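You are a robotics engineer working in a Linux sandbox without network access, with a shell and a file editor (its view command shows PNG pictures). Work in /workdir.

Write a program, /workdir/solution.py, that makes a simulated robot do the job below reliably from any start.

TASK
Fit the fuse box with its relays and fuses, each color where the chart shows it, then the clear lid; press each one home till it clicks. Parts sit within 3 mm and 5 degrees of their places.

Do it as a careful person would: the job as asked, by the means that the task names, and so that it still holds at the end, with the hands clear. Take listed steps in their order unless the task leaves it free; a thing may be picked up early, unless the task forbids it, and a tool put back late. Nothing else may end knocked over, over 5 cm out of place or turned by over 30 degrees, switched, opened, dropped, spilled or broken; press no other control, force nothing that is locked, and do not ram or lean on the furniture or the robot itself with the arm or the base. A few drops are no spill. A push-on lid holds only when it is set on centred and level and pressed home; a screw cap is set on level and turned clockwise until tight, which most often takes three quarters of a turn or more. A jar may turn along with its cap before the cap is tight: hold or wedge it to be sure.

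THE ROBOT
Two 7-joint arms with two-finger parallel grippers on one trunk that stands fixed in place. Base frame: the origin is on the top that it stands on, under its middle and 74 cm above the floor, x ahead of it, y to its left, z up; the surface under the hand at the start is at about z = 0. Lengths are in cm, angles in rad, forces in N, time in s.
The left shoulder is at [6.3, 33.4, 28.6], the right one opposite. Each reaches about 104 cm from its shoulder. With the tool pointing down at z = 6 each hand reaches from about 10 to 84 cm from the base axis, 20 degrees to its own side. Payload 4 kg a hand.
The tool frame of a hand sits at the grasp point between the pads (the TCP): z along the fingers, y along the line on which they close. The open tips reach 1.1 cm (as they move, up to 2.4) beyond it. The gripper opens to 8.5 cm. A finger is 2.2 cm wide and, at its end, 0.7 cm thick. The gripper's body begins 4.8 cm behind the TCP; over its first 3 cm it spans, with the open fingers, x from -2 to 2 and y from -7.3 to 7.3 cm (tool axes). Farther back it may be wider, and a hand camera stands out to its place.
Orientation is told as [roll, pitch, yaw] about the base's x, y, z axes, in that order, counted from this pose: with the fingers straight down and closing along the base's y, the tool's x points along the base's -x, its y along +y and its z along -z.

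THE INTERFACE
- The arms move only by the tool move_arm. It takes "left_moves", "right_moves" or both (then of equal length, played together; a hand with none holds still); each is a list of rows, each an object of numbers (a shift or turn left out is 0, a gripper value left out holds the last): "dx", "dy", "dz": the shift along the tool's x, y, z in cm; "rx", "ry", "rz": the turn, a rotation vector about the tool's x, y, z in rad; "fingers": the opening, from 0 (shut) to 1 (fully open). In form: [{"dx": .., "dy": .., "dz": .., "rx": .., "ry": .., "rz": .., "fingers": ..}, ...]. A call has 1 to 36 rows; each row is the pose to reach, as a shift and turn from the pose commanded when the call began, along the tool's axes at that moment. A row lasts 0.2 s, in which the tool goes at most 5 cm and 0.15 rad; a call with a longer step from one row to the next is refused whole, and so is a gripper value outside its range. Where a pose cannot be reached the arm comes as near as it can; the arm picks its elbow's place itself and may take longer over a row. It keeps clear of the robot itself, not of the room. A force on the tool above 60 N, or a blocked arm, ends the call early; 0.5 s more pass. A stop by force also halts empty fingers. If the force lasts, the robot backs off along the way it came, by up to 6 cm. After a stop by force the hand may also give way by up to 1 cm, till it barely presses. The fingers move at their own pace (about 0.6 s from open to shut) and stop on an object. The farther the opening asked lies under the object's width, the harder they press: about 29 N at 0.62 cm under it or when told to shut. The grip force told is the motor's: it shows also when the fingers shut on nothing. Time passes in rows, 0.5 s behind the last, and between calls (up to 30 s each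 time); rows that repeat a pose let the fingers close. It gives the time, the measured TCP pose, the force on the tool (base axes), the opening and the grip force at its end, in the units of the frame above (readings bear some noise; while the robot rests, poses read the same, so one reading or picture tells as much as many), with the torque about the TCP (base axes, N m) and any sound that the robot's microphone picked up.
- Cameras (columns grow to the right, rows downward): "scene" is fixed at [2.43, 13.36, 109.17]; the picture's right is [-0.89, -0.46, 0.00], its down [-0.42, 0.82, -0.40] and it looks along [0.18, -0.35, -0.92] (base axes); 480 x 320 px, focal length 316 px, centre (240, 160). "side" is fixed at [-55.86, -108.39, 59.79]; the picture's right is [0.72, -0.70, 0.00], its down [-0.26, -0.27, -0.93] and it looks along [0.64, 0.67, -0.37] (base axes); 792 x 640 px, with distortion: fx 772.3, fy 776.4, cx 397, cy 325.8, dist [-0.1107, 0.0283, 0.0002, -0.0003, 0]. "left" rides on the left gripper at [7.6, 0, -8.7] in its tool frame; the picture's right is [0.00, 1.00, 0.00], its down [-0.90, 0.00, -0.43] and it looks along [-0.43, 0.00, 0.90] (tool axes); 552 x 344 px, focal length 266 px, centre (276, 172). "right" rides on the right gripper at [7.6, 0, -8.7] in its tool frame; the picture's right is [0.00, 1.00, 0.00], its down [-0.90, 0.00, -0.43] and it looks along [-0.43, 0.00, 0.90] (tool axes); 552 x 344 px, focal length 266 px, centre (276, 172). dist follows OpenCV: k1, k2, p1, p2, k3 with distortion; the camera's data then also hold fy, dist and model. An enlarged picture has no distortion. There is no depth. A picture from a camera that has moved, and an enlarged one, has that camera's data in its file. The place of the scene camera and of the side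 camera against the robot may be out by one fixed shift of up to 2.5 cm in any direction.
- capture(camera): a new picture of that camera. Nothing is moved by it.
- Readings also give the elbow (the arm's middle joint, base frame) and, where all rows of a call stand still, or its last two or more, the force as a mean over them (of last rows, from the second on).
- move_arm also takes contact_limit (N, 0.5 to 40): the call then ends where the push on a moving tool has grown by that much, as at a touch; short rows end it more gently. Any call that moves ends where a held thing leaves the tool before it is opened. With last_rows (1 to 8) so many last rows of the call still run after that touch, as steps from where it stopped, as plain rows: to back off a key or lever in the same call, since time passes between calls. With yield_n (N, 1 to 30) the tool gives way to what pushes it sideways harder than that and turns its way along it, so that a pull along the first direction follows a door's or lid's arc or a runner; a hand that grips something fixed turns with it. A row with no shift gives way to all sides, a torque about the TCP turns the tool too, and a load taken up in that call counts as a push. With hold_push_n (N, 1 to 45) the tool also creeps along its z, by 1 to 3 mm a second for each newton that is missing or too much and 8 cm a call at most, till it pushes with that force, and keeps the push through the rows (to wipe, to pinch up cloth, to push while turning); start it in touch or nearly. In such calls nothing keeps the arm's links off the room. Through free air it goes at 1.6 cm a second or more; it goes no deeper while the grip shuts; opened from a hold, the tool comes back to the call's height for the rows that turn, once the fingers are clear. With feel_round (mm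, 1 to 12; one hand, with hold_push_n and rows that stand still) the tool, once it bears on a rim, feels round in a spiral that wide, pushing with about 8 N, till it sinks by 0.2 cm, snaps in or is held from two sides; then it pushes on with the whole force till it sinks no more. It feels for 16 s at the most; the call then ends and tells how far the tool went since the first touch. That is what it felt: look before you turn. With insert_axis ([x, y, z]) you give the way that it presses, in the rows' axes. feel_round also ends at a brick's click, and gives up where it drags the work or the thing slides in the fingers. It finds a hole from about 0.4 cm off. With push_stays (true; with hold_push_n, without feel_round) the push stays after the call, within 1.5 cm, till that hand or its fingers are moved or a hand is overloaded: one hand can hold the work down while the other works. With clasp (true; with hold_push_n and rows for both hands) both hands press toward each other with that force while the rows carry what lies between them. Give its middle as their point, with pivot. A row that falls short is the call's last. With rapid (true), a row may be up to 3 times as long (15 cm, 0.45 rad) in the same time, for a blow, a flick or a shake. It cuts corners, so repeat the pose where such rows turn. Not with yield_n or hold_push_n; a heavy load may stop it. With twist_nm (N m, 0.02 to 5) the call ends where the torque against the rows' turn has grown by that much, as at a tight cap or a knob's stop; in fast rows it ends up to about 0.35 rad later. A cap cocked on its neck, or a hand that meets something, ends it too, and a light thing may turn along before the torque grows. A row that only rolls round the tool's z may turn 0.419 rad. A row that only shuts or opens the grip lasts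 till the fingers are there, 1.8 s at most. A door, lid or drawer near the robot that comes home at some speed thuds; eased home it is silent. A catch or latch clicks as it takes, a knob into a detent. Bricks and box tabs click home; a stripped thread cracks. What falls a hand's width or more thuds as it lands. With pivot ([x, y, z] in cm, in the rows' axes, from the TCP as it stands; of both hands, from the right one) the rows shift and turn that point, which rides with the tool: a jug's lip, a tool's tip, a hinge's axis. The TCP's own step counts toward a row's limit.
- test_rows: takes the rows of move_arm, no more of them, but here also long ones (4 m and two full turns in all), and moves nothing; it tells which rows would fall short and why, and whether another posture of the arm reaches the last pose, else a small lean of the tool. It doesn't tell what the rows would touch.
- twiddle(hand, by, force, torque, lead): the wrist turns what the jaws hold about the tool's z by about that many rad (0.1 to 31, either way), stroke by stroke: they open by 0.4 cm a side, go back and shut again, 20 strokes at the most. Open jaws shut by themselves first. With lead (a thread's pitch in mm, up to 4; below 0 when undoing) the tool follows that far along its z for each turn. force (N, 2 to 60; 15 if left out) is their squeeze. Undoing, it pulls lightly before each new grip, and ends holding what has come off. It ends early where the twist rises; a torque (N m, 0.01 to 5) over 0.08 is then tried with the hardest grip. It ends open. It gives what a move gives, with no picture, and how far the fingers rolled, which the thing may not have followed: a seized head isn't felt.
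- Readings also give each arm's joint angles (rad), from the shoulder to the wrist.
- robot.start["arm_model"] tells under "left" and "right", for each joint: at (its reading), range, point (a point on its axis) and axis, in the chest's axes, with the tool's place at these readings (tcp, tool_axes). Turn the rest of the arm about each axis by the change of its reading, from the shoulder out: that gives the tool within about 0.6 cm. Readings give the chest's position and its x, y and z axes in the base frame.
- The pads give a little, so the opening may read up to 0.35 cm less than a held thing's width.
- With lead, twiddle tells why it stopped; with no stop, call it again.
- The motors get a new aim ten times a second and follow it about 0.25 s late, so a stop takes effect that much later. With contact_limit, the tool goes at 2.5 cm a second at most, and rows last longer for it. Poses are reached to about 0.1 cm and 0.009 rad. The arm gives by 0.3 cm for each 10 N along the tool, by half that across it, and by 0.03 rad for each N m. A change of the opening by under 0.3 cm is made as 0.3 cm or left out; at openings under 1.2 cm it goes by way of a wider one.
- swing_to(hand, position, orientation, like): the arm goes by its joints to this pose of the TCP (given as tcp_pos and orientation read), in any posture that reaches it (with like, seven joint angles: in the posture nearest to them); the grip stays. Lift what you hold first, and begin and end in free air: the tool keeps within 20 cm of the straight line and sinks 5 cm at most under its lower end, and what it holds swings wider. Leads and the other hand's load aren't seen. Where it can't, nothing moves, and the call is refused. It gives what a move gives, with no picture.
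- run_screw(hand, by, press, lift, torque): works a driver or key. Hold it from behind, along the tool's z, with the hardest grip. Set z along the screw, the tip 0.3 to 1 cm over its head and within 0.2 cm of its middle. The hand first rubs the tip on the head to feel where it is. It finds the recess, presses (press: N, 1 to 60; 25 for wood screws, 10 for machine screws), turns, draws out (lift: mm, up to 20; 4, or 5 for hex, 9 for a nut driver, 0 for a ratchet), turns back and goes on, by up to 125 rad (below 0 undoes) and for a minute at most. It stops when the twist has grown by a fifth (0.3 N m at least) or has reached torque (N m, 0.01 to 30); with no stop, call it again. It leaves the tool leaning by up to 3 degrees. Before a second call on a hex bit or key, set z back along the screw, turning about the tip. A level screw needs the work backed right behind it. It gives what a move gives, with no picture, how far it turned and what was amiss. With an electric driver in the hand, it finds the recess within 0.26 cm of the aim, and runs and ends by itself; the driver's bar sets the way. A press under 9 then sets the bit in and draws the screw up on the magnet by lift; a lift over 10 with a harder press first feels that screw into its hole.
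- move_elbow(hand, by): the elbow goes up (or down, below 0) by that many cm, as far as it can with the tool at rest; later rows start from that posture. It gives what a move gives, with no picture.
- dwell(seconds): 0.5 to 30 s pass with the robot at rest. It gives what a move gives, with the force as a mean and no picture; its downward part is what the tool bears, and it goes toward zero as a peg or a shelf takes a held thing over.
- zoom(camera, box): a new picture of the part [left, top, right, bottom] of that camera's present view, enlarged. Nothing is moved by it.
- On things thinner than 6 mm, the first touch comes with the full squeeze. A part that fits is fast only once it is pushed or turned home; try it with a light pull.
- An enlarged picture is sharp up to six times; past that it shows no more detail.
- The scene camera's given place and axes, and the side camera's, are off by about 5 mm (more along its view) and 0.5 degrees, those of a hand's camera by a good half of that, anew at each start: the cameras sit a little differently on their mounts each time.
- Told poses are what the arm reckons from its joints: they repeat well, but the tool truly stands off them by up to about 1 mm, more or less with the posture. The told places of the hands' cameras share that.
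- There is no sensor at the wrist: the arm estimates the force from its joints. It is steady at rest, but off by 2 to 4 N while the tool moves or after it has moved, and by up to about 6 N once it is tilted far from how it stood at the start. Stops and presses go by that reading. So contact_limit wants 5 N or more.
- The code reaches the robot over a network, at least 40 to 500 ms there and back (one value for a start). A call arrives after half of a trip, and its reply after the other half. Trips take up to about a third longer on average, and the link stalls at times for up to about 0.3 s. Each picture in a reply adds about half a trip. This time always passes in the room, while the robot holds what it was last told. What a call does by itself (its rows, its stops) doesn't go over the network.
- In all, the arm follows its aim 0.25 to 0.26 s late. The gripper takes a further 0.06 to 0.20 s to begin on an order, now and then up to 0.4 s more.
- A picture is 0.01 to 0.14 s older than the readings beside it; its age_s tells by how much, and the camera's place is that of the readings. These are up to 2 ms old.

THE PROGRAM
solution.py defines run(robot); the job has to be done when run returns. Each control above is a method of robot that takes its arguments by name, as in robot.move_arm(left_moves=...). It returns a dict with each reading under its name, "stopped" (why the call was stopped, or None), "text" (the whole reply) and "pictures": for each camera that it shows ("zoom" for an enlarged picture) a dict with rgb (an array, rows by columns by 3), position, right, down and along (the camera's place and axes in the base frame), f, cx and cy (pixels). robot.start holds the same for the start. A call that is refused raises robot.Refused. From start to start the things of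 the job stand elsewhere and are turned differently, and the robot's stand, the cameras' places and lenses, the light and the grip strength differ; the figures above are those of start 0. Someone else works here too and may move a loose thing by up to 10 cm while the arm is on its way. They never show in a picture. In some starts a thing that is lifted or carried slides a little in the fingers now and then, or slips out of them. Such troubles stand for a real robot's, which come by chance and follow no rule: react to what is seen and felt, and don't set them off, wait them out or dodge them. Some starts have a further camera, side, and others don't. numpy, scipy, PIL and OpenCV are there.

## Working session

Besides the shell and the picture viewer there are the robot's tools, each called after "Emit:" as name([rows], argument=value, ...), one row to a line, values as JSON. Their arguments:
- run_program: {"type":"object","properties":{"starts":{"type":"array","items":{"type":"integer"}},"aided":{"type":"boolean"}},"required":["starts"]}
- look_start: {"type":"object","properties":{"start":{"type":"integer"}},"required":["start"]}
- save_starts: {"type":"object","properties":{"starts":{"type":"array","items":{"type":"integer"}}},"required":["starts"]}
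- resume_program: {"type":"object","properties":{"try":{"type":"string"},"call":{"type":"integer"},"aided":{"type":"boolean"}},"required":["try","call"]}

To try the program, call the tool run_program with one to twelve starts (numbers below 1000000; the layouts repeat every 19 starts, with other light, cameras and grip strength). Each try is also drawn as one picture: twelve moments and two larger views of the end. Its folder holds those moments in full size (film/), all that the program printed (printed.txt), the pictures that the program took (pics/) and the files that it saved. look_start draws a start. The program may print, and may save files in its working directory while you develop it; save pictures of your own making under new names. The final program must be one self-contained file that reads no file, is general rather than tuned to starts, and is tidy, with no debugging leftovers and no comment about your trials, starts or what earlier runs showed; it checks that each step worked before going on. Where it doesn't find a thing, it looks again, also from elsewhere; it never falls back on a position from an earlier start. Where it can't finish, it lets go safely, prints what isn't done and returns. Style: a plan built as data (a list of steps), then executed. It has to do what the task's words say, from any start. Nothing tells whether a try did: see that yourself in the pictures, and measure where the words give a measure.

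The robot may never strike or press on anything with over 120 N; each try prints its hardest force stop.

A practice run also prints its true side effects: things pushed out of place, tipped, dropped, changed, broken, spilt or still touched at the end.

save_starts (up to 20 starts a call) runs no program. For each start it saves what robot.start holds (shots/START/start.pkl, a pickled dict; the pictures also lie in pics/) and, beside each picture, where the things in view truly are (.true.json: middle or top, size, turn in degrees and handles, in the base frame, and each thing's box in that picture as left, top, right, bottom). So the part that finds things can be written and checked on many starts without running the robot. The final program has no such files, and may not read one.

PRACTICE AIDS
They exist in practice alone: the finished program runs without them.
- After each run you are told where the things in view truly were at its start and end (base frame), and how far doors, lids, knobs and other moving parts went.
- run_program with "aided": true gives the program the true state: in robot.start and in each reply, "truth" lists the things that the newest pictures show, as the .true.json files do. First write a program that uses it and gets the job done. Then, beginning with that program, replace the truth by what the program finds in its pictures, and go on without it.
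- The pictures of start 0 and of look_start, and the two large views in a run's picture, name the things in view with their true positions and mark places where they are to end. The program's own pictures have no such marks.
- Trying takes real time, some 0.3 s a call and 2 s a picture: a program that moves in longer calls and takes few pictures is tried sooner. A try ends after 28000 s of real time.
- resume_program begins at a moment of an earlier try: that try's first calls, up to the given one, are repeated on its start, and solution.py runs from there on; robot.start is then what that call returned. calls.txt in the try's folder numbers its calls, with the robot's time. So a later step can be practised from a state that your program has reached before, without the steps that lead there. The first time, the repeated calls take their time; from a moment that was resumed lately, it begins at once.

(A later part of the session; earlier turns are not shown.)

```bash
cd /workdir; cat src/c_tparts.py
```

```text
# ---------------------------------------------------------------------------- parts in pictures

ON_WIDE_SIDE = turn("x", np.pi / 2)
ON_NARROW_SIDE = turn("x", np.pi / 2) @ turn("z", np.pi / 2)
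ON_HEAD = turn("x", np.pi)
PINS = np.array([(x, y, -RELAY.half[2] - RELAY.pins / 2) for x in (-0.85, 0.85) for y in (-0.65, 0.65)])
PIN_HALF = (0.32, 0.04, RELAY.pins / 2)
ROUNDING = 0.02
HUE_RANGES = {"red": (-25, 50), "blue": (110, 175), "green": (-175, -120),
              "yellow": (-100, -73), "orange": (-71, -30)}
PALEST = {"red": 0.32, "blue": 0.2, "green": 0.25}
BRASS = (-82, -59)
# How far right of its middle a part's print is blank: inside a fuse's zero, before a relay's last letter.
BLANK = {FUSE: 0.23, RELAY: 0.69}


def resting(kind, attitude):
    """The pose of a thing that rests at the origin in an attitude."""
    extent = np.abs(attitude[2, :3]) @ kind.half
    return shift(z=extent + kind.pins * (attitude[2, 2] > 0.9)) @ attitude


def leaning(frame):
    return np.abs(frame[2, :3]).max() < 0.999


def grow(mask, pixels):
    """A mask widened, or narrowed if pixels is below zero."""
    size = 2 * max(1, int(round(abs(pixels)))) + 1
    change = cv2.dilate if pixels > 0 else cv2.erode
    return change(np.uint8(mask), cv2.getStructuringElement(cv2.MORPH_ELLIPSE, (size, size))) > 0


def family(colour):
    """Red and pink, and gray and white, are found alike and told apart afterwards."""
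    return {"pink": "red", "white": "gray"}.get(colour, colour)


def colour_mask(picture, colour, glare=False):
    """The pixels that look like a thing of a colour's family; with glare, the paler ones as well."""
    colour = family(colour)
    if colour in HUE_RANGES:
        mask = picture.hued(*HUE_RANGES[colour], PALEST.get(colour, VIVID) if glare else VIVID)
    else:
        mask = picture.plain & (picture.black == (colour == "black"))
    if glare and colour == "red":
        mask |= picture.clipped & (picture.tint[..., 1] > 0.27)
    return mask & ~picture.hidden


def shade(picture, colour, face, scale):
    """Which of two like colours the pixels of an upward face have.

    Gray is darker than the lit wood near it, and bluer than white.
    """
    if family(colour) == "red":
        return "pink" if np.median(picture.hue[face]) > 6 else "red"
    if family(colour) == "gray":
        away = cv2.distanceTransform(np.uint8(~face), cv2.DIST_L2, 3) / scale
        ground = picture.light[(away < 4) & picture.wood & ~picture.hidden]
        light = np.median(picture.light[face]) - max(np.percentile(ground, 90) if len(ground) > 20 else 0, 0.05)
        warmth = 0.21 - np.median(picture.tint[face] @ unit(-WOOD))
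        return "white" if light + 4 * warmth > 0 else "gray"
    return colour


def face_colour(picture, colour, frame):
    """The colour of a resting thing's upward face; None if it is not of the colour's family."""
    half = np.array(KIND_OF[colour].half)
    tops = carry(frame, corners(half))
    face = picture.cover(tops[tops[:, 2] > frame[2, 3]])
    scale = picture.scale(frame[:3, 3])
    face = grow(face, -0.15 * scale) & ~picture.hidden
    own = face & colour_mask(picture, colour, True)
    if own.sum() <= (0.55 if family(colour) == "gray" else 0.4) * face.sum():
        return None
    return shade(picture, colour, own, scale)


# A blob: its colour, where it lies and points, whether it is seen well enough to go by, and on plain wood.
Sighting = namedtuple("Sighting", "colour point yaw sound alone")
# For the blob of each kind: its least area, and the least and greatest half width.
BLOB_SIZES = {FUSE: (1.2, 0.35, 1.6), RELAY: (3.5, 0.8, 2.3), LID: (4.5, 0.45, 1.2)}


def sightings(picture, colour, covered, raised):
    """The blobs with the colour and size of a part or the lid's handle.

    covered marks the pixels to pass over, raised those where a thing would lie as high as the deck.
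    """
    border = grow(np.pad(np.zeros(picture.shape), 1, constant_values=1), 2)[1:-1, 1:-1]
    found, cut = [], border | grow(picture.hidden | covered, 2)
    mask = grow(grow(colour_mask(picture, colour) & ~covered, -1), 1)
    depth = cv2.distanceTransform(np.uint8(mask), cv2.DIST_L2, 5)
    count, labels, stats, middles = cv2.connectedComponentsWithStats(np.uint8(mask))
    kind = KIND_OF[colour]
    least, thinnest, thickest = BLOB_SIZES[kind]
    for i in range(1, count):
        high = raised[int(middles[i, 1]), int(middles[i, 0])]
        height = DECK * high + (kind.pins + 1.4 if kind is LID else 1.2 * kind.half[1])
        place = picture.onto(middles[i], height)
        scale = picture.scale(place)
        if not least < stats[i, cv2.CC_STAT_AREA] / scale ** 2 < 22 or np.linalg.norm(place) > 115:
            continue
        blob = labels == i
        thickness = depth[blob].max() / scale
        if not thinnest < thickness < thickest or (high and picture.focal / scale > 53):
            continue
        whole, inside = not cut[blob].any(), not border[blob].any()
        blob &= grow(depth > 0.6 * thickness * scale, 0.8 * thickness * scale)
        around = grow(blob, 1.4 * scale) & ~grow(blob, 0.8 * scale)
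        points = picture.onto(np.argwhere(blob)[:, ::-1], height)
        sizes, axes = np.linalg.eigh(np.cov(points[:, :2].T))
        length, woody = np.sqrt(12 * sizes[1]), (picture.off_wood[around] < 0.16).mean()
        if kind is LID:
            fits = sound = 5.4 < length < 7.8 and not cut[blob].any() and woody > 0.7
        else:
            fits = length < 5.5 and mask[around].mean() < 0.25 and (high or woody > 0.3)
            sound = whole or (inside and (high or colour != "gray"))
        if fits:
            yaw, alone = np.arctan2(axes[1, 1], axes[0, 1]), whole and woody > 0.85
            found.append(Sighting(shade(picture, colour, blob, scale), points.mean(0), yaw, sound, alone))
    return found


class Edges:
    """The edges in a picture, to which the edges of a block are fitted."""

    MIDDLES = np.array([p for p in itertools.product((-1, 0, 1), repeat=3) if np.count_nonzero(p) == 2])
    ENDS = MIDDLES[:, None] + np.array([[-1], [1]]) * (MIDDLES == 0)[:, None]

    def __init__(self, picture, point):
        self.picture, self.scale = picture, picture.scale(point)
        values = np.dstack([picture.light, 2 * picture.tint]).astype(np.float32)
        values = cv2.GaussianBlur(values, (0, 0), 0.015 * self.scale)
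        slopes = (np.gradient(values, axis=1) + 1j * np.gradient(values, axis=0)) * self.scale
        doubled = (slopes ** 2).sum(2)
        size = int(0.06 * self.scale) * 2 + 3
        doubled /= cv2.dilate(np.abs(doubled), np.ones((size, size))) + 0.6 ** 2
        doubled[grow(picture.hidden, 0.05 * self.scale)] = 0
        self.sharp, self.blurred = np.dstack([doubled.real, doubled.imag]).astype(np.float32), {}

    def score(self, frames, half, blur):
        """For each pose of a block, the share of its visible edges that lie on the picture's."""
        if blur not in self.blurred:
            self.blurred[blur] = cv2.GaussianBlur(self.sharp, (0, 0), blur * self.scale) * np.hypot(1, blur / 0.03)
        rotations, positions = frames[:, :3, :3], frames[:, None, :3, 3]
        eye = (self.picture.frame[:3, 3] - positions) @ rotations
        visible = (eye * self.MIDDLES > half).any(2)
        ends = (self.ENDS * np.subtract(half, ROUNDING)).reshape(-1, 3) @ rotations.transpose(0, 2, 1) + positions
        ends = self.picture.project(ends).reshape(-1, 2, 2).astype(np.float32)
        line = ends[:, 1] - ends[:, 0]
        pixels = ends[:, :1] + np.linspace(0.1, 0.9, 10, dtype=np.float32)[:, None] * line[:, None]
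        seen = cv2.remap(self.blurred[blur], pixels.reshape(len(frames), -1, 2), None, cv2.INTER_LINEAR)
        seen = seen.reshape(-1, 10, 2).mean(1) @ (1, 1j)
        line = line @ (1, 1j)
        along = -(seen * np.exp(-2j * np.angle(line))).real.reshape(visible.shape)
        lengths = np.abs(line).reshape(visible.shape) * visible
        return (along * lengths).sum(1) / lengths.sum(1)

    def best(self, frames, half, blur):
        scores = self.score(frames, half, blur)
        return frames[scores.argmax()], scores.max()

    def refine(self, frame, half, axes):
        """Shift a block across the third of some axes and turn it about that one till it fits best."""
        for step in (0.12, 0.06, 0.03, 0.012):
            moves = np.linalg.inv(axes) @ pose(position=frame[:3, 3])
            centre = axes @ pose(position=moves[:3, 3])
            steps = np.arange(-3, 4) * step
            frames = centre @ planar_grid(steps, steps / max(half)) @ np.linalg.inv(centre) @ frame
            frame, score = self.best(frames, half, max(step / 2, 0.02))
        return frame, score


def planar_grid(offsets, yaws):
    """Poses for all offsets along x and y with all yaws."""
    x, y, yaw = (values.ravel() for values in np.meshgrid(offsets, offsets, yaws))
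    frames = np.tile(np.eye(4), (len(x), 1, 1))
    frames[:, :3, :3], frames[:, 0, 3], frames[:, 1, 3] = spin(UP, yaw), x, y
    return frames


def blob_middle(picture, colour, point, reach):
    """The middle pixel of the blob of a colour that is nearest a point, if one is within reach."""
    scale = picture.scale(point)
    mask = grow(colour_mask(picture, colour, True), -0.15 * scale)
    _, _, stats, middles = cv2.connectedComponentsWithStats(np.uint8(mask))
    middles = middles[1:][stats[1:, cv2.CC_STAT_AREA] > 0.6 * scale ** 2]
    gaps = np.linalg.norm(middles - picture.project(point), axis=1) / scale
    return middles[gaps.argmin()] if (gaps < reach).any() else None


def pin_evidence(picture, frame):
    """How well a relay's pins explain the brass and the glints round it, from 0 to 1."""
    body = picture.cover_blocks([(frame, RELAY.half)], 0.08)
    pins = picture.cover_blocks([(frame @ shift(*pin), PIN_HALF) for pin in PINS], 0.03)
    near = picture.cover_blocks([(frame, RELAY.half)], RELAY.pins + 0.2) & ~picture.hidden
    brass = (picture.hued(*BRASS) | (picture.glint & ~body)) & near
    scale = picture.scale(frame[:3, 3])
    brass = grow(grow(brass, -0.06 * scale), 0.06 * scale)
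    wrong = (brass & ~pins & ~body).sum() + (pins & ~body & near & ~brass).sum()
    return 1 - wrong / (wrong + (brass & pins).sum() + 0.4 * scale ** 2)


def evidence(picture, colour, frame):
    """What speaks for a pose besides its edges: a relay's pins, or that a fuse's colour ends with it."""
    kind = KIND_OF[colour]
    if kind is FUSE:
        inner, outer = (picture.cover_blocks([(frame, kind.half)], margin) for margin in (0.12, 0.35))
        return -0.6 * (colour_mask(picture, colour) & outer & ~inner).sum() / max((outer & ~inner).sum(), 1)
    return 0.4 * pin_evidence(picture, frame) if kind is RELAY else 0.0


def brightness(picture, points):
    return picture.sample(cv2.GaussianBlur(np.log(picture.rgb.sum(2) + 9.0), (0, 0), 0.8), points)


def printed(picture, frame, end):
    """Whether one end (1 or -1) of a fuse bears its number; None if that end is not in view."""
    face = frame @ shift(z=end * FUSE.half[2])
    facing = end * unit(picture.frame[:3, 3] - face[:3, 3]) @ face[:3, 2]
    points = carry(face, spread(0.55, 0.38, 0.03))
    if facing < 0.3 or not picture.sample(~picture.hidden, points).all():
        return None
    values, slopes = brightness(picture, points), np.column_stack([points - points.mean(0), np.ones(len(points))])
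    return bool((values - slopes @ np.linalg.lstsq(slopes, values, rcond=1e-6)[0]).std() > 0.07)


def reads_backward(picture, kind, frame):
    """Whether the print on an upright part plainly runs against the x of a pose."""
    top, points = frame @ shift(z=kind.half[2]), spread(0.8 * kind.half[0], 0.45, 0.02)
    if not picture.sample(~picture.hidden, carry(top, points)).all():
        return False
    values = brightness(picture, carry(top, points))
    inked = points[values <= np.percentile(values, (3, 50)).mean()]
    middle = np.percentile(inked, (0.5, 99.5), axis=0).mean(0)
    left, right = (brightness(picture, carry(top, middle + spread(0.04, 0.13, 0.02) + (side * BLANK[kind], 0, 0)))
                   for side in (-1, 1))
    return left.mean() - right.mean() > 0.07


def measure(picture, colour, point, ground, known=None):
    """The pose of a thing that rests near a point, how well it fits, and whether its top end is certain.

    A pose that is known from earlier pictures is preferred as long as it fits about as well.
    """
    kind, middle = KIND_OF[colour], blob_middle(picture, colour, point, 2.5)
    if middle is None:
        middle = picture.project(point + 0.4 * UP)
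    edges = Edges(picture, point)
    grid = planar_grid(np.linspace(-0.8, 0.8, 9), np.linspace(0, np.pi, 32 if kind is LID else 24, endpoint=False))
    attitudes = [(np.eye(4), 0.0), (ON_WIDE_SIDE, 0.0), (ON_NARROW_SIDE, 0.03), (ON_HEAD, 0.03)]
    choices = []
    for attitude, doubt in attitudes[:{LID: 1, FUSE: 3, RELAY: 4}[kind]]:
        rest = shift(z=ground) @ resting(kind, attitude)
        frames = shift(*picture.onto(middle, rest[2, 3] + 0.4)[:2]) @ grid @ rest
        scores = edges.score(frames, kind.half, 0.12)
        for _ in range(3):
            start = frames[scores.argmax()]
            scores[np.abs(frames[:, :2] - start[:2]).max((1, 2)) < 0.45] = -1
            frame, fit = edges.refine(start, kind.half, np.eye(4))
            for twin in (frame, pose(turn("z", np.pi)[:3, :3] @ frame[:3, :3], frame[:3, 3])):
                choices.append((fit - doubt + evidence(picture, colour, twin), fit, twin))
    if known is not None:
        frame, fit = edges.refine(known, kind.half, picture.frame if leaning(known) else np.eye(4))
        choices.append((fit + 0.06 + 0.15 * leaning(known) + evidence(picture, colour, frame), fit, frame))
    best, fit, frame = max(choices, key=lambda choice: choice[0])
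    if kind is FUSE:
        top, bottom = printed(picture, frame, 1), printed(picture, frame, -1)
        if top is False or bottom:
            frame = frame @ turn("y", np.pi)
        return frame, fit, top is not None or bottom is not None
    rivals = [score for score, _, other in choices if other[:3, 2] @ frame[:3, 2] < 0.8]
    return frame, fit, max(rivals, default=-1) < best - 0.08


def levelled(frame):
    """The nearest pose in which one of the axes is upright."""
    up, rotation = np.abs(frame[2, :3]).argmax(), frame[:3, :3] * [[1], [1], [0]]
    rotation[:, up] = np.sign(frame[2, up]) * UP
    left, _, right = np.linalg.svd(rotation)
    return pose(left @ right, frame[:3, 3])


def anneal(frames, rate, steps, size, rng):
    """The pose of a thing of some size that rates best, found from many by ever smaller random steps."""
    for step in steps:
        sixes = rng.normal(0, 0.55 * step, (2500 // len(frames), 6)) / np.repeat((1, size), 3)
        tries = frames[:, None] @ np.array([np.eye(4), *map(nudge, sixes)])
        scores = rate(tries.reshape(-1, 4, 4), 0.6 * step + 0.01).reshape(len(frames), -1)
        best = np.argsort(-scores.max(1))[:int(0.6 * len(frames)) + 1]
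        frames = tries[best, scores[best].argmax(1)]
    return frames[0]


def carry_each(frames, points):
    return points @ frames[:, :3, :3].transpose(0, 2, 1) + frames[:, None, :3, 3]


def measure_freely(pictures, colour, point, taken, rng):
    """The pose of a thing that lies anyhow over a point, from pictures of several sides, and how well it fits.

    taken lists the blocks where it cannot be.  A level pose is preferred to a leaning one.
    """
    kind, half = KIND_OF[colour], np.array(KIND_OF[colour].half)
    views = [Edges(picture, point) for picture in pictures]
    masks = [colour_mask(picture, colour, True) + 0.5 * picture.hidden for picture in pictures]
    masks = [cv2.GaussianBlur(mask, (0, 0), 0.1 * view.scale) for mask, view in zip(masks, views)]

    def filled(points):
        gaps = np.min([block_distance(points.mean(1), block) for block in taken], 0)
        shares = [picture.sample(mask, points).mean(1) for picture, mask in zip(pictures, masks)]
        return np.mean(shares, 0) - (gaps < 0.1)

    def rate(frames, blur):
        fits = np.mean([view.score(frames, half, blur) for view in views], 0)
        return fits + 0.5 * filled(carry_each(frames, corners(0.75 * half))), fits

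    places = np.vstack([spread(3, 3, 0.25, z) for z in np.arange(0.5, 9, 0.25)]) + point * (1, 1, 0)
    votes = filled(places[:, None] + unit(Edges.MIDDLES) * half.mean())
    votes -= 0.02 * np.linalg.norm((places - point)[:, :2], axis=1)
    frames = np.array([pose(rotation, start) for start in (places[votes.argmax()], point)
                       for rotation in Rotation.from_quat(rng.normal(size=(100, 4))).as_matrix()])
    found = anneal(frames, lambda *args: rate(*args)[0], (0.25, 0.2, 0.15, 0.12, 0.09, 0.06, 0.04, 0.02), 1, rng)
    free = [found @ turn("x", quarter * np.pi / 2) for quarter in range(0, 4, 1 if kind is RELAY else 2)]
    choices = [(frame, 0.12) for frame in free] + [(levelled(frame), 0.05) for frame in free]
    choices += [(measure(picture, colour, point * (1, 1, 0) + (ground + 1) * UP, ground)[0], 0.0)
                for picture in pictures for ground in (0, DECK)]
    scores, fits = rate(np.array([frame for frame, _ in choices]), 0.05)
    scores += [np.mean([evidence(picture, colour, frame) for picture in pictures]) - doubt
               for frame, doubt in choices]
    return choices[scores.argmax()][0], fits[scores.argmax()]


def measure_lid(pictures, point, box, rng):
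    """The pose of a lid that lies near a point and may lean on the box, and how well it fits."""
    views = [Edges(picture, point) for picture in pictures]
    darks = [np.where(picture.hidden, 0.5, picture.black & (picture.vivid < 0.3)) for picture in pictures]
    tray, tray_half = shift(z=-LID.half[2] - LID.pins / 2), np.array([*LID_HALF, LID.pins / 2])
    bar = np.vstack([spread(3, 0.45, 0.75, z) for z in (-0.6, 0.6)])

    def rate(frames, blur):
        return np.mean([view.score(frames, LID.half, min(blur, 0.2)) + view.score(frames @ tray, tray_half, blur)
                        + view.picture.sample(dark, carry_each(frames, bar)).mean(1) - 1
                        for view, dark in zip(views, darks)], 0) / 2

    count = 30000
    leans = Rotation.from_rotvec(rng.normal(0, 0.25, (count, 3)) * rng.random((count, 1)) ** 0.3 * (1, 1, 0))
    frames = np.tile(np.eye(4), (count, 1, 1))
    frames[:, :3, :3] = leans.as_matrix() @ spin(UP, rng.uniform(0, np.pi, count))
    frames[:, :2, 3] = point[:2] + rng.normal(0, 4.5, (count, 2))
    feet = carry_each(np.linalg.inv(box) @ frames @ tray, rim(*LID_HALF, 2.6, -LID.pins / 2))
    over_deck = (np.abs(feet[..., :2]) < np.add(BOX_HALF, 0.5)).all(2)
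    frames[:, 2, 3] = (over_deck * (DECK + rng.uniform(-0.7, 2.6, (count, 1))) - feet[..., 2]).max(1)
    scores = np.concatenate([rate(some, 0.5) for some in np.split(frames, 10)])
    frame = anneal(frames[np.argsort(-scores)[:300]], rate, np.geomspace(0.9, 0.05, 12), 9, rng)
    fit, on_bench = rate(frame[None], 0.06)[0], resting(LID, np.eye(4))
    if frame[2, 3] < on_bench[2, 3] + 0.2:
        return planar(*frame[:2, 3], heading(frame)) @ on_bench, fit
    return frame @ shift(z=0.2), fit
```

```bash
cd /workdir; cat src/f_survey.py
```

```text
# ---------------------------------------------------------------------------- finding things

VIEW_DISTANCE = {FUSE: 23, RELAY: 23, LID: 32}


def from_above(outward):
    return 4 * (1 - outward[:, 2])


def commonest(looks):
    """The colour seen most often, and among equals the latest."""
    return max(looks[::-1], key=looks.count, default=None)


class Survey:
    """Finds the box, the chart and the loose things, and keeps the workplace's record of them."""

    def __init__(self, place):
        self.place, self.rig = place, place.rig
        self.widths = {hand: {} for hand in HANDS}
        self.boxes, self.mirages = {}, []

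    def first_views(self):
        """Pictures that need no knowledge of the bench: the scene, then the hands from high up."""
        yield self.place.photo("scene")
        for x, y in itertools.product((30, 55), (0, 25, -25)):
            try:
                yield self.place.photo(self.place.view(np.array([x, y, 0.0]), 52, from_above))
            except Trouble:
                continue

    def find_box_and_chart(self):
        pictures, box, chart = [], (None, 0.0), (None, 0.0)
        for picture in self.first_views():
            pictures.append(picture)
            box = max(box, find_box(picture, shift(45, 0), 45), key=lambda found: found[1])
            if box[1] > 0.6:
                chart = max((find_chart(p, box[0], 48, np.pi) for p in pictures), key=lambda found: found[1])
                if chart[1] > 0.4:
                    self.place.box, self.place.chart = box[0], chart[0]
                    self.place.fence_in(box[0], WORK_SPAN)
                    return
        raise Trouble("the box or the chart is not to be seen")

    def marks(self, hand, picture, box, slack):
        """The marks that a picture shows whole."""
        marks = find_marks(picture, box, slack)
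        return {i: mark for i, mark in marks.items() if abs(mark[1] - self.widths[hand].get(i, mark[1])) < 0.1}

    def calibrate(self, hand):
        """Learn where an arm reckons the box and how its camera sits, by turning the camera over the deck."""
        place, rig = self.place, self.rig
        leans = [(azimuth, tilt) for tilt in np.arange(0, 0.9, 0.1) for azimuth in np.arange(0, 6.2, np.pi / 6)]
        targets = [place.box @ shift(z=DECK) @ turn("z", azimuth) @ turn("y", tilt) @ shift(z=17) @ DOWN
                   @ turn("z", roll) for azimuth, tilt in leans for roll in (0, 1.5, 3)]
        place.reach(np.array(targets), np.repeat([8 * tilt for _, tilt in leans], 3), [hand])
        posture, pictures, box = rig.joints(hand), [], place.box
        for roll in np.array([2.2, 0, -2.2]) * (np.sign(posture[6]) or 1):
            posture[6] = roll
            if place.space(hand).clearance(posture)[0] > 0 and place.travel(hand, posture):
                wide = place.photo(hand)
                if not self.boxes and not pictures:
                    box = orient_box(wide, find_box(wide, box, 6)[0])
                pictures.append(place.photo(hand, carry(box, (0, 0, DECK)), 11, wide))
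        tool = rig.arms[hand].forward(posture)[0][0]
        for aside in (-5, 5):
            nearer, reached = rig.arms[hand].follow(tool @ shift(-2, aside, 8), posture)
            if reached[0] and place.space(hand).clearance(nearer)[0] > 0 and place.travel(hand, nearer[0]):
                pictures.append(place.photo(hand))
        for slack in (1.2, 0.4, 0.15):
            views = [(picture, find_marks(picture, box, slack)) for picture in pictures]
            if sum(len(marks) >= 6 for _, marks in views) < 2:
                raise Trouble("the print on the box is not to be made out")
            box, fix, misses = fit_box(views, box, np.eye(4), 1.0, 0.25)
            for picture in pictures:
                picture.frame = picture.told @ fix
        if np.median(misses) > 0.06:
            raise Trouble("the views of the box disagree")
        self.widths[hand] = {i: np.median([marks[i][1] for _, marks in views if i in marks])
                             for i in {i for _, marks in views for i in marks}}
        place.box, self.boxes[hand], rig.fix[hand] = box, box, fix
        place.fence_in(box, WORK_SPAN)

    def locate_box(self, hand, socket):
        """The box as an arm reckons it in its present posture over a socket."""
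        place, box = self.place, self.boxes.get(hand, self.place.box)
        wide = place.photo(hand)
        self.note(wide)
        picture = place.photo(hand, carry(box, (0.6 * socket.x, 0.6 * socket.y, DECK)), 8, wide)
        picture.hidden |= picture.cover_blocks(place.fitted_blocks(), 0.15)
        marks = self.marks(hand, picture, box, 0.35)
        if len(marks) < 3:
            return box
        fitted, _, misses = fit_box([(picture, marks)], box, self.rig.fix[hand], 0.1, 1e-4)
        return fitted if np.median(misses) < 0.06 else box

    def align_scene(self):
        """Shift the scene camera so that it shows the box where the hands found it."""
        place, rig = self.place, self.rig
        wide = place.photo("scene")
        picture = place.photo("scene", carry(place.box, (0, 0, DECK)), 16, wide)
        seen, score = find_box(picture, place.box, 5)
        if score > 0.5:
            picture.frame = shift(*(place.box - seen)[:3, 3]) @ picture.frame
            rig.fix["scene"] = np.linalg.inv(picture.told) @ picture.frame
            marks = find_marks(picture, place.box, 0.8)
            if len(marks) >= 8:
                rig.fix["scene"] = fit_box([(picture, marks)], place.box, rig.fix["scene"], 1e-3, 1.5)[1]

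    def read_chart(self):
        """The colour for each socket, looking at the least read fields until two views agree on each."""
        place, tried, looks = self.place, [], [[] for _ in SOCKETS]
        fields = np.array([chart_field(socket).mean(0) for socket in SOCKETS])
        facing = unit((place.chart @ CHART_FACE)[:3, :3] @ (0, 0.5, 1))
        for _ in range(6):
            agreed = np.array([seen.count(commonest(seen)) for seen in looks])
            if agreed.min() > 1:
                break
            point = carry(place.chart, fields[agreed == agreed.min()].mean(0)) + 4.5 * facing
            picture = place.photo(self.fresh_view(point, 38, tried, lambda outward: 6 * (1 - outward @ facing)))
            chart, score = find_chart(picture, place.chart, 12, 0.3)
            if score > 0.45:
                place.chart = chart
                for seen, colour in zip(looks, chart_colours(picture, chart)):
                    seen += [colour] * bool(colour)
        if not all(looks):
            raise Trouble("the chart is not to be read")
        return list(map(commonest, looks))

    def deceptive(self, thing):
        """Whether a thing is seen where the box's print and bolts or the lid's sheen may look like one."""
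        place = self.place
        gap = min(block_distance(thing.position, block) for block in place.box_blocks() + place.lid_blocks())
        return place.on_box(thing.position) or (family(thing.colour) == "gray" and gap < 0.8)

    def sight(self, picture, missing):
        """The things that a picture shows, and for each whether it is seen well enough to go by.

        A missing colour is also sought at the chart's foot, on the lid and among the fitted parts.
        """
        place, seen = self.place, {}
        usual = picture.cover_blocks(place.chart_blocks() + place.fitted_blocks(), 0.6)
        for colour in (*HUE_RANGES, "gray", "black"):
            sought, covered, raised = colour == family(missing), usual, picture.deck
            if sought:
                panel = place.chart @ CHART_FACE, (19, 10.8, 0)
                covered = picture.cover_blocks([panel] + place.fitted_blocks(colour), 0.3)
                raised = raised | picture.cover_blocks([(frame @ shift(z=half[2]), (*half[:2], 0))
                                                        for frame, half in place.lid_blocks()])
            for name, point, yaw, sound, alone in sightings(picture, colour, covered, raised):
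                if place.in_work_area(point, alone):
                    seen[Thing(name, planar(*point[:2], yaw, point[2]), sought=sought)] = sound
        return seen

    def note(self, picture, missing=None):
        """Bring the record of the loose things up to date with a picture."""
        place, seen = self.place, self.sight(picture, missing)
        bare = picture.wood & ~picture.hidden
        for thing in list(place.loose):
            level = {other: picture.onto(picture.project(other.position), thing.position[2])
                     for other in seen if family(other.colour) == family(thing.colour)}
            gaps = {other: np.linalg.norm(point - thing.position) for other, point in level.items()}
            nearest = min(gaps, key=gaps.get, default=None)
            if nearest is None or gaps[nearest] > 1.8 + thing.kind.pins:
                if picture.sample(bare, thing.position + spread(0.8, 0.8, 0.8)).all():
                    place.loose.remove(thing)
            elif seen.pop(nearest) and (not thing.measured or gaps[nearest] > 1.6):
                thing.frame, thing.measured = nearest.frame, False
        for thing in filter(seen.get, seen):
            thing.dubious = any(colour == family(thing.colour) and apart(frame, thing.frame) < 2.5
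                                for colour, frame in self.mirages)
            place.loose.append(thing)
        place.loose = [thing for thing in place.loose if thing.looks or thing.sought or not self.deceptive(thing)]

    def spots(self, near):
        """Places to look at all over the bench, beginning with a point."""
        spots = filter(self.place.in_work_area, spread(37.5, 50, 25) + (42.5, 0, 0))
        return [near * (1, 1, 0)] + sorted(spots, key=lambda spot: np.linalg.norm(spot - near))

    def overlook(self, near, missing=None):
        """Go over the whole bench with the scene camera, the arms out of its way."""
        place = self.place
        for hand in HANDS:
            place.park(hand)
        wide = place.photo("scene")
        for spot in self.spots(near):
            if wide.sample(np.ones(wide.shape), spot + rim(8, 8, 16)).any():
                self.note(place.photo("scene", spot, 19, wide), missing)

    def search(self, done, near, missing=None):
        """Look over the bench, beginning near a point, until done() holds; tells whether it does."""
        place = self.place
        self.overlook(near, missing)
        for distance, spot in itertools.product((42, 30), self.spots(near)):
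            if done():
                return True
            with suppress(Trouble):
                self.note(place.photo(place.view(spot, distance, from_above)), missing)
        return done()

    def dismiss(self, thing, reason):
        """Give up looking at a thing; what is sighted there again counts as dubious."""
        self.mirages.append((family(thing.colour), thing.frame))
        thing.measured, thing.dubious = False, True
        if thing in self.place.loose and self.deceptive(thing):
            self.place.loose.remove(thing)
        raise Trouble(f"the {thing} {reason}")

    def record(self, thing, frame, colours):
        """Enter a thing's measured pose, and the colours that its upward face showed."""
        if any(apart(frame, other) < 2 * half[1] - 0.1 for other, half in self.place.fitted_blocks(thing.colour)):
            thing.frame = frame
            self.dismiss(thing, "is a fitted one")
        thing.looks += filter(None, colours)
        thing.colour = commonest(thing.looks)
        thing.frame, thing.measured, thing.dubious = frame, True, False
        self.place.loose = [other for other in self.place.loose if other is thing
                            or np.linalg.norm(other.position - thing.position) > 1.2]

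    def measure(self, hand, thing):
        """Measure a thing from where a hand is; gives the fit (0 if unseen) and whether its top end is certain."""
        place = self.place
        wide = place.photo(hand)
        before, known = thing.frame, thing.measured
        self.note(wide, thing.colour if thing.sought and not known else None)
        if thing not in place.loose:
            self.dismiss(thing, "is not where it was")
        picture = place.photo(hand, thing.position, 2.2 + max(thing.kind.half), wide)
        ground = thing.bottom if thing.measured else DECK * (thing.position[2] > DECK + thing.kind.pins)
        guess = before if thing.measured else None
        frame, fit, certain = measure(picture, thing.colour, thing.position, ground, guess)
        colour = face_colour(picture, thing.colour, frame) if fit > 0.3 else None
        if colour is None and not (known and fit > 0.4 and apart(frame, before) < 0.4):
            return 0.0, False
        if known and apart(frame, before) < 1.5:
            twins = [np.eye(4), turn("z", np.pi)] + [turn("x", np.pi), turn("y", np.pi)] * (not certain)
            frame = max((frame @ twin for twin in twins), key=lambda twin: (twin * before)[:3, :3].sum())
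        if thing.kind is not LID and frame[2, 2] > 0.9 and reads_backward(picture, thing.kind, frame):
            frame = frame @ turn("z", np.pi)
        self.record(thing, frame, [colour])
        return fit, certain

    def fresh_view(self, point, distance, tried, cost=from_above, without=None):
        """Aim a hand camera at a point from a side that is not yet among those tried; gives that hand."""
        def with_repeats(outward):
            return cost(outward) + sum(4 * (outward @ other > 0.9) for other in tried)

        hand = self.place.view(point, distance, with_repeats, 1.2, without)
        tried.append(unit(carry(self.rig.tool(hand), CAMERA[:3, 3]) - point))
        return hand

    def look_round(self, thing):
        """Measure a thing that may lean or lie on something, by pictures from three sides."""
        place, tried, pictures = self.place, [], []
        point = np.append(thing.position[:2], max(thing.position[2], 3.5))
        for _ in range(3):
            hand = self.fresh_view(point, VIEW_DISTANCE[thing.kind], tried, without=thing)
            pictures.append(place.photo(hand, point, 17 if thing.kind is LID else 5.5, place.photo(hand)))
        if thing.kind is LID:
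            frame, fit = measure_lid(pictures, thing.position, place.box, place.rng)
        else:
            taken = place.box_blocks()[:1] + place.fitted_blocks()
            frame, fit = measure_freely(pictures, thing.colour, thing.position, taken, place.rng)
        colours = [face_colour(picture, thing.colour, frame) for picture in pictures]
        if fit < 0.35 or not any(colours):
            self.dismiss(thing, "is not to be made out")
        self.record(thing, frame, colours)

    def inspect(self, thing):
        """Look closely at a thing, from several sides if need be, until its pose is known."""
        def end_on(outward):
            axis = thing.frame[:3, 2 if thing.measured else 0]
            return from_above(outward) + 12 * np.maximum(0, 0.55 - np.abs(outward @ axis)) * (thing.kind is FUSE)

        def look():
            hand = self.fresh_view(thing.position, VIEW_DISTANCE[thing.kind], tried, end_on, thing)
            return self.measure(hand, thing)

        tried = []
        fit, certain = look()
        if fit < 0.55 or thing.mishaps > 1 or thing in self.place.strays():
            self.look_round(thing)
            certain = thing.kind is not FUSE or thing in self.place.strays()
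        while not certain and len(tried) < 4:
            _, certain = look()

    def check_fitted(self, colours):
        """Count a fitted part as loose if all views show its place empty, or a colour that is wanting elsewhere."""
        def shown(thing):
            top = carry(thing.frame, spread(*thing.kind.half[:2], 0.1, thing.kind.half[2]))
            empty = picture.sample(picture.black & ~picture.hidden, top).mean() > 0.6
            return face_colour(picture, thing.colour, thing.frame) or (None if empty else thing.colour)

        place, tried, doubted = self.place, [], dict.fromkeys(self.place.fitted)
        middle = carry(place.box, (0, 0, DECK))
        while doubted and len(tried) < 3:
            hand = self.fresh_view(middle + UP, 28, tried)
            picture = place.photo(hand, middle, 12, place.photo(hand))
            seen = {socket: shown(place.fitted[socket]) for socket in doubted}
            doubted = {socket: colour for socket, colour in seen.items() if colour != colours[socket]}
        wanting = {colours[socket] for socket in SOCKETS if socket in doubted or socket not in place.fitted}
        for socket, colour in doubted.items():
            if colour is None or colour in wanting:
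                place.loose.append(Thing(colours[socket], place.fitted.pop(socket).frame, sought=True))
```

```bash
cd /workdir; cat t78.py; cat src/c_see.py
```

```text
from t72 import *
def one(c):
    im=cv2.imread(c[1][:-4]+'png')
    if (im[...,2]>=247).mean()<0.1: return
    p=load(c)
    if colour_of(p,c[2])!='gray': return
    hide(p); fr,fit,ce=measure(p,'gray',c[2],0)
    if fit<.4: return
    half=np.array(RELAY.half); tops=carry(fr,corners(half)); face=p.cover(tops[tops[:,2]>fr[2,3]]); sc=p.scale(fr[:3,3]); face=grow(face,-.15*sc)&colour_mask(p,'gray',True)
    if not face.any(): return
    away = cv2.distanceTransform(np.uint8(~face), cv2.DIST_L2, 3) / sc
    g=(away < 4) & p.wood & ~p.hidden
    return c,face_colour(p,'gray',fr),p.clipped[g].mean(),p.clipped[face].mean(),np.median(p.rgb[face],0),np.median(p.light[face])-max(np.percentile(p.light[g],90),.05),0.21-np.median(p.tint[face]@unit(-WOOD)),p.rgb[60:290,160:390].copy()
if __name__=='__main__':
    cs=pickle.load(open('relays.pkl','rb')); cv2.setNumThreads(1)
    with Pool(2) as P: res=[r for r in P.map(one,cs,16) if r]
    res.sort(key=lambda r:-r[2]); ims=[]
    for i,r in enumerate(res):
        print(i,r[0][1][5:],r[1],*np.round(r[2:4],2),r[4],*np.round(r[5:7],2)); im=r[7]; cv2.putText(im,f'{i} {r[1]}',(3,16),0,.6,(0,0,255),2); ims.append(im)
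    show(ims[:48],8,'pics/a.png',.7)
# ---------------------------------------------------------------------------- pictures

# Tints are (log red/green, log blue/green) against the bench, which is each picture's gray card.
WOOD = np.array([0.11, -0.22])
VIVID = 0.42
HUES = {"red": -4, "pink": 23, "blue": 146, "green": -145, "yellow": -83, "orange": -54}


class Picture:
    """One picture, with its camera's corrected pose and its colours against the bench."""

    def __init__(self, shot, fix, bench=None):
        self.rgb = np.ascontiguousarray(shot["rgb"], np.uint8)
        axes = np.array([shot["right"], shot["down"], shot["along"]]).T
        self.told = pose(Rotation.from_matrix(axes).as_matrix(), shot["position"])
        self.frame = self.told @ fix
        self.focal, self.centre = shot["f"], np.array([shot["cx"], shot["cy"]]) - 0.5
        self.shape = self.rgb.shape[:2]
        self.hidden = np.zeros(self.shape, bool)
        logs = np.log(cv2.GaussianBlur(self.rgb.astype(np.float32), (0, 0), 0.8) + 1)
        tint = np.dstack([logs[..., 0] - logs[..., 1], logs[..., 2] - logs[..., 1]])
        self.bench = bench or (WOOD, np.log(130))
        before_robot = self.cover(spread(35, 30, 5) + (40, 0, 0))
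        usable = (logs[..., 1] > 4.1) & (before_robot | (before_robot.mean() < 0.12))
        for width in (0.16, 0.09, 0.06):
            woody = usable & (np.linalg.norm(tint - self.bench[0], axis=2) < width)
            if woody.mean() > 0.03:
                self.bench = np.median(tint[woody], 0), np.median(logs[..., 1][woody])
        self.tint, self.light = tint - self.bench[0], logs[..., 1] - self.bench[1]
        self.clipped = logs[..., 0] > np.log(248)
        self.tint[self.clipped, 0] = np.maximum(self.tint[self.clipped, 0], 0)
        self.off_wood = np.linalg.norm(self.tint, axis=2)
        self.vivid = np.linalg.norm(self.tint + WOOD, axis=2)
        self.hue = np.degrees(np.arctan2(self.tint[..., 1] + WOOD[1], self.tint[..., 0] + WOOD[0]))
        self.wood = (self.off_wood < 0.11) & (self.light > -1.0)
        self.plain = (self.tint @ unit(-WOOD) > 0.11 - 0.02 * self.clipped) & (self.vivid < 0.25)
        self.black, self.deck = self.light < -0.6, np.zeros(self.shape, bool)
        self.glint = (self.clipped & self.plain) | (self.light > max(np.percentile(self.light, 80), 0) + 0.25)

    def mark_deck(self, box):
        """Note the pixels of the box's deck, which count as black however it shines."""
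        self.deck = self.cover(carry(box, corners((*BOX_HALF, 0)) + (0, 0, DECK + 0.7)))
        self.glint &= ~self.deck | (self.clipped & self.plain)
        seen = self.light[self.deck & self.plain & ~self.hidden]
        if len(seen):
            self.black |= self.deck & (self.light < min(np.percentile(seen, 25) + 0.3, -0.1))

    def hued(self, low, high, least=VIVID):
        """The vivid pixels with a hue between two angles (degrees)."""
        return (self.vivid > least) & ((self.hue - low) % 360 < high - low)

    def project(self, points):
        """Pixels of points; those behind the camera land far outside."""
        local = (np.asarray(points, float) - self.frame[:3, 3]) @ self.frame[:3, :3]
        return self.centre + self.focal * local[..., :2] / np.maximum(local[..., 2:], 1e-3)

    def scale(self, point):
        """Pixels for each cm at a point."""
        return self.focal / max((point - self.frame[:3, 3]) @ self.frame[:3, 2], 1e-3)

    def onto(self, pixels, height, frame=None):
        """Where the sight lines of pixels meet a level plane."""
        frame = self.frame if frame is None else frame
        flat = (np.asarray(pixels, float) - self.centre) / self.focal
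        sight = flat @ frame[:3, :2].T + frame[:3, 2]
        return frame[:3, 3] + sight * (height - frame[2, 3]) / np.minimum(sight[..., 2:], -1e-3)

    def sample(self, image, points):
        """The values of an image at points; zero outside the picture."""
        column, row = np.moveaxis(np.rint(np.clip(self.project(points), -9, 9999)).astype(int), -1, 0)
        inside = (column >= 0) & (column < self.shape[1]) & (row >= 0) & (row < self.shape[0])
        return image[row * inside, column * inside] * inside

    def flatten(self, image, plane, half, scale):
        """An image as seen square on to a plane, with the plane's y along the rows."""
        x, y = np.meshgrid(*(np.arange(-round(h * scale), round(h * scale) + 1) / scale for h in half))
        pixels = self.project(carry(plane, np.dstack([x, y, 0 * x]))).astype(np.float32)
        return cv2.remap(image, pixels[..., 0], pixels[..., 1], cv2.INTER_LINEAR)

    def cover(self, points):
        """The pixels that the convex hull of points covers."""
        mask = np.zeros(self.shape, np.uint8)
        ahead = (points - self.frame[:3, 3]) @ self.frame[:3, 2] > 0.5
        if ahead.sum() > 2:
            pixels = np.clip(self.project(points[ahead]), -9999, 9999)
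            cv2.fillConvexPoly(mask, cv2.convexHull(np.rint(pixels).astype(np.int32)), 1)
        return mask > 0

    def cover_blocks(self, blocks, margin=0.0):
        mask = np.zeros(self.shape, bool)
        for frame, half in blocks:
            mask |= self.cover(carry(frame, corners(np.add(half, margin))))
        return mask

    def cover_rods(self, rods):
        mask = np.zeros(self.shape, np.uint8)
        for start, end, radius in rods:
            for point in np.linspace(start, end, int(np.linalg.norm(end - start) / radius * 2) + 2):
                size = radius * self.scale(point)
                if size < self.focal:
                    pixel = np.clip(self.project(point), -9999, 9999)
                    cv2.circle(mask, tuple(int(v) for v in pixel), int(size), 1, -1)
        return mask > 0


def spread(half_x, half_y, step, z=0.0):
    """Points over a rectangle."""
    x, y = np.meshgrid(*(np.linspace(-h, h, round(2 * h / step) + 1) for h in (half_x, half_y)))
    return np.column_stack([x.ravel(), y.ravel(), np.full(x.size, z)])


def rim(half_x, half_y, step, z=0.0):
    """Points round a rectangle."""
    points = spread(half_x, half_y, step, z)
    return points[(np.abs(points[:, :2]) > np.array([half_x, half_y]) - 1e-6).any(1)]


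def search(picture, model, middle, reach, swing):
    """Slide a model, a list of (points, mask they should lie on), over the bench near a pose.

    Gives the best pose and its score: 1 if all fits, 0 if nothing is seen.
    """
    votes = [np.where(picture.hidden, 0, np.where(mask, 1.0, -1.0)) for _, mask in model]
    best, step, yaw_step = (*middle[:2, 3], heading(middle)), min(1.6, reach / 3), min(0.1, swing / 2)
    while True:
        blur = np.clip(0.35 * step * picture.scale(np.array([*best[:2], 0])), 0.7, 6)
        maps = [cv2.GaussianBlur(image, (0, 0), blur) for image in votes]
        places = spread(reach, reach, step) + (*best[:2], 0)
        yaws = best[2] + np.linspace(-swing, swing, round(2 * swing / yaw_step) + 1)
        scores = np.array([np.mean([picture.sample(image, places[:, None] + carry(turn("z", yaw), points)).mean(1)
                                    for (points, _), image in zip(model, maps)], 0) for yaw in yaws])
        i, j = np.unravel_index(scores.argmax(), scores.shape)
        best = (*places[j, :2], yaws[i])
        if step < 0.2:
            return planar(*best), scores[i, j]
        reach, swing, step, yaw_step = 2 * step, 2 * yaw_step, step / 2, yaw_step / 2


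def find_box(picture, middle, reach):
    """The box as a dark slab on wood; which long side is its front stays open."""
    dark = (picture.light < -0.4) & (picture.vivid < 0.2)
    plain = picture.vivid < 0.15
    model = [(rim(BOX_HALF[0] - 0.8, BOX_HALF[1] - 0.6, 2.5, DECK), dark),
             (spread(7, 4.5, 3.5, DECK), plain | dark),
             (rim(BOX_HALF[0] + 1, BOX_HALF[1] + 1, 2.5, DECK), ~dark),
             (rim(BOX_HALF[0] + 4.5, BOX_HALF[1] + 4.5, 4, DECK), picture.wood)]
    return search(picture, model, middle, reach, np.pi / 2)


def chart_field(socket):
    """Points in a socket's coloured field on the chart, in the chart's frame."""
    half = (2.5, 1.75) if socket.kind is RELAY else (1.95, 1.45)
    return carry(CHART_FACE @ shift(socket.x * CHART_SCALE, CHART_ROWS[socket.y]), rim(*half, 0.9))


def find_chart(picture, middle, reach, swing):
    """The chart as vivid fields on a dark panel within a pale margin."""
    dark = (picture.light < -0.4) & (picture.vivid < 0.35)
    pale = (picture.light > -0.35) & (picture.vivid < 0.33)
    fields = np.vstack([chart_field(s)[::4] for s in SOCKETS if s.kind is FUSE])
    gaps = [(x, y, 0) for x in (-17.8, -16.5, -9.75, -3.25, 3.25, 9.75, 16.5, 17.8) for y in (-6.3, 0.7)]
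    gaps += [(x, y, 0) for x in (-17.8, -8.6, 0, 8.6, 17.8) for y in (8, 10.5)]
    margin = np.vstack([rim(20, 11.9, 4) + (0, 0.1, 0), spread(18, 0, 4) + (0, -14, 0)])
    model = [(fields, picture.vivid > 0.35), (carry(CHART_FACE, gaps), dark),
             (carry(CHART_FACE, margin), pale)]
    return search(picture, model, middle, reach, swing)


def hue_name(hue):
    return min(HUES, key=lambda name: abs(wrap(np.radians(hue - HUES[name]))))


def chart_colours(picture, chart):
    """The colour that the chart shows for each socket; None where a field is not in view."""
    def median(image, points):
        return np.median(picture.sample(image, carry(chart, points)))

    margin = carry(CHART_FACE, rim(20, 14, 1))
    margin = margin[picture.sample(~picture.hidden & (picture.vivid < 0.33), carry(chart, margin))]
    colours = []
    for socket in SOCKETS:
        field = chart_field(socket)
        field = field[picture.sample(~picture.hidden, carry(chart, field))]
        if len(field) < 8 or len(margin) < 20:
            colours.append(None)
            continue
        tint = [median(picture.tint[..., i], field) - median(picture.tint[..., i], margin) for i in (0, 1)]
        light = median(picture.light, field) - median(picture.light, margin)
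        if np.hypot(*tint) > 0.25:
            colour = hue_name(np.degrees(np.arctan2(tint[1], tint[0])))
        else:
            colour = "white" if light > -0.22 else "gray" if light > -0.85 else None
        colours.append(colour if KIND_OF.get(colour) is socket.kind else None)
    return colours


# The white print on the deck: a word under each socket and a frame round each relay's.
MARKS = np.array([(s.x - 0.02, s.y - LABEL_DROP[s.kind]) for s in SOCKETS]
                 + [(s.x, s.y) for s in SOCKETS if s.kind is RELAY])


def find_marks(picture, box, slack):
    """The marks seen within slack of their places: index in MARKS -> (pixel, width)."""
    scale, half, deck = 50, np.array(BOX_HALF), box @ shift(z=DECK)
    flat = picture.flatten(picture.rgb.min(2).astype(np.float32), deck, half, scale)
    hidden = picture.flatten(np.float32(~picture.hidden), deck, half, scale) < 1
    ground = cv2.morphologyEx(flat, cv2.MORPH_OPEN, np.ones((55, 25)))
    ink = flat - ground
    white = (ink > 0.5 * cv2.dilate(ink, np.ones((21, 31)))) & (ink > 0.45 * ground + 12)
    joined = cv2.morphologyEx(np.uint8(white & ~hidden), cv2.MORPH_CLOSE, np.ones((1, 17)))
    marks = {}
    for left, top, width, height, _ in cv2.connectedComponentsWithStats(joined)[2][1:]:
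        size = np.array([width, height]) / scale
        middle = (np.array([left, top]) - 0.5) / scale + size / 2 - half
        index = int(np.linalg.norm(MARKS - middle, axis=1).argmin())
        if index < len(SOCKETS):
            fits = abs(size[1] - LABEL_HEIGHT - 0.04) < 0.09 + slack / 6 and 1.4 < size[0] < 3.15
        else:
            fits = (np.abs(size - OUTLINE - 0.15) < 0.12 + slack / 6).all()
        if fits and np.linalg.norm(MARKS[index] - middle) < slack:
            marks[index] = picture.project(carry(deck, (*middle, 0))), size[0]
    return marks


def orient_box(picture, rough):
    """Of the poses near a rough one, either way round, the one that explains the most marks."""
    nearby = planar_grid((0, -0.9, 0.9), np.add.outer((0, np.pi), (0, -0.06, 0.06)).ravel())
    return max(rough @ nearby, key=lambda box: len(find_marks(picture, box, 0.7)))


def fit_box(views, box, fix, box_doubt, camera_doubt):
    """The box's pose and the camera's fix that best explain (picture, marks) views.

    The doubts tell how far each may be off now.  Gives both, and the miss of each mark.
    """
    doubt = np.array([box_doubt] * 2 + [box_doubt / 15] + [camera_doubt] * 3 + [min(camera_doubt / 100, 0.005)] * 3)

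    def unpack(values):
        return box @ planar(*(values * doubt)[:3]), fix @ nudge((values * doubt)[3:])

    def misses(values):
        new_box, new_fix = unpack(values)
        return np.vstack([picture.onto([pixel for pixel, _ in marks.values()], DECK, picture.told @ new_fix)[:, :2]
                          - carry(new_box, np.pad(MARKS[list(marks)], ((0, 0), (0, 1))))[:, :2]
                          for picture, marks in views if marks])

    values = np.zeros(9)
    for loss in ("linear", "soft_l1", "cauchy"):
        values = least_squares(lambda v: np.append(misses(v) / 0.04, v / 2), values, loss=loss).x
    return (*unpack(values), np.linalg.norm(misses(values), axis=1))
```

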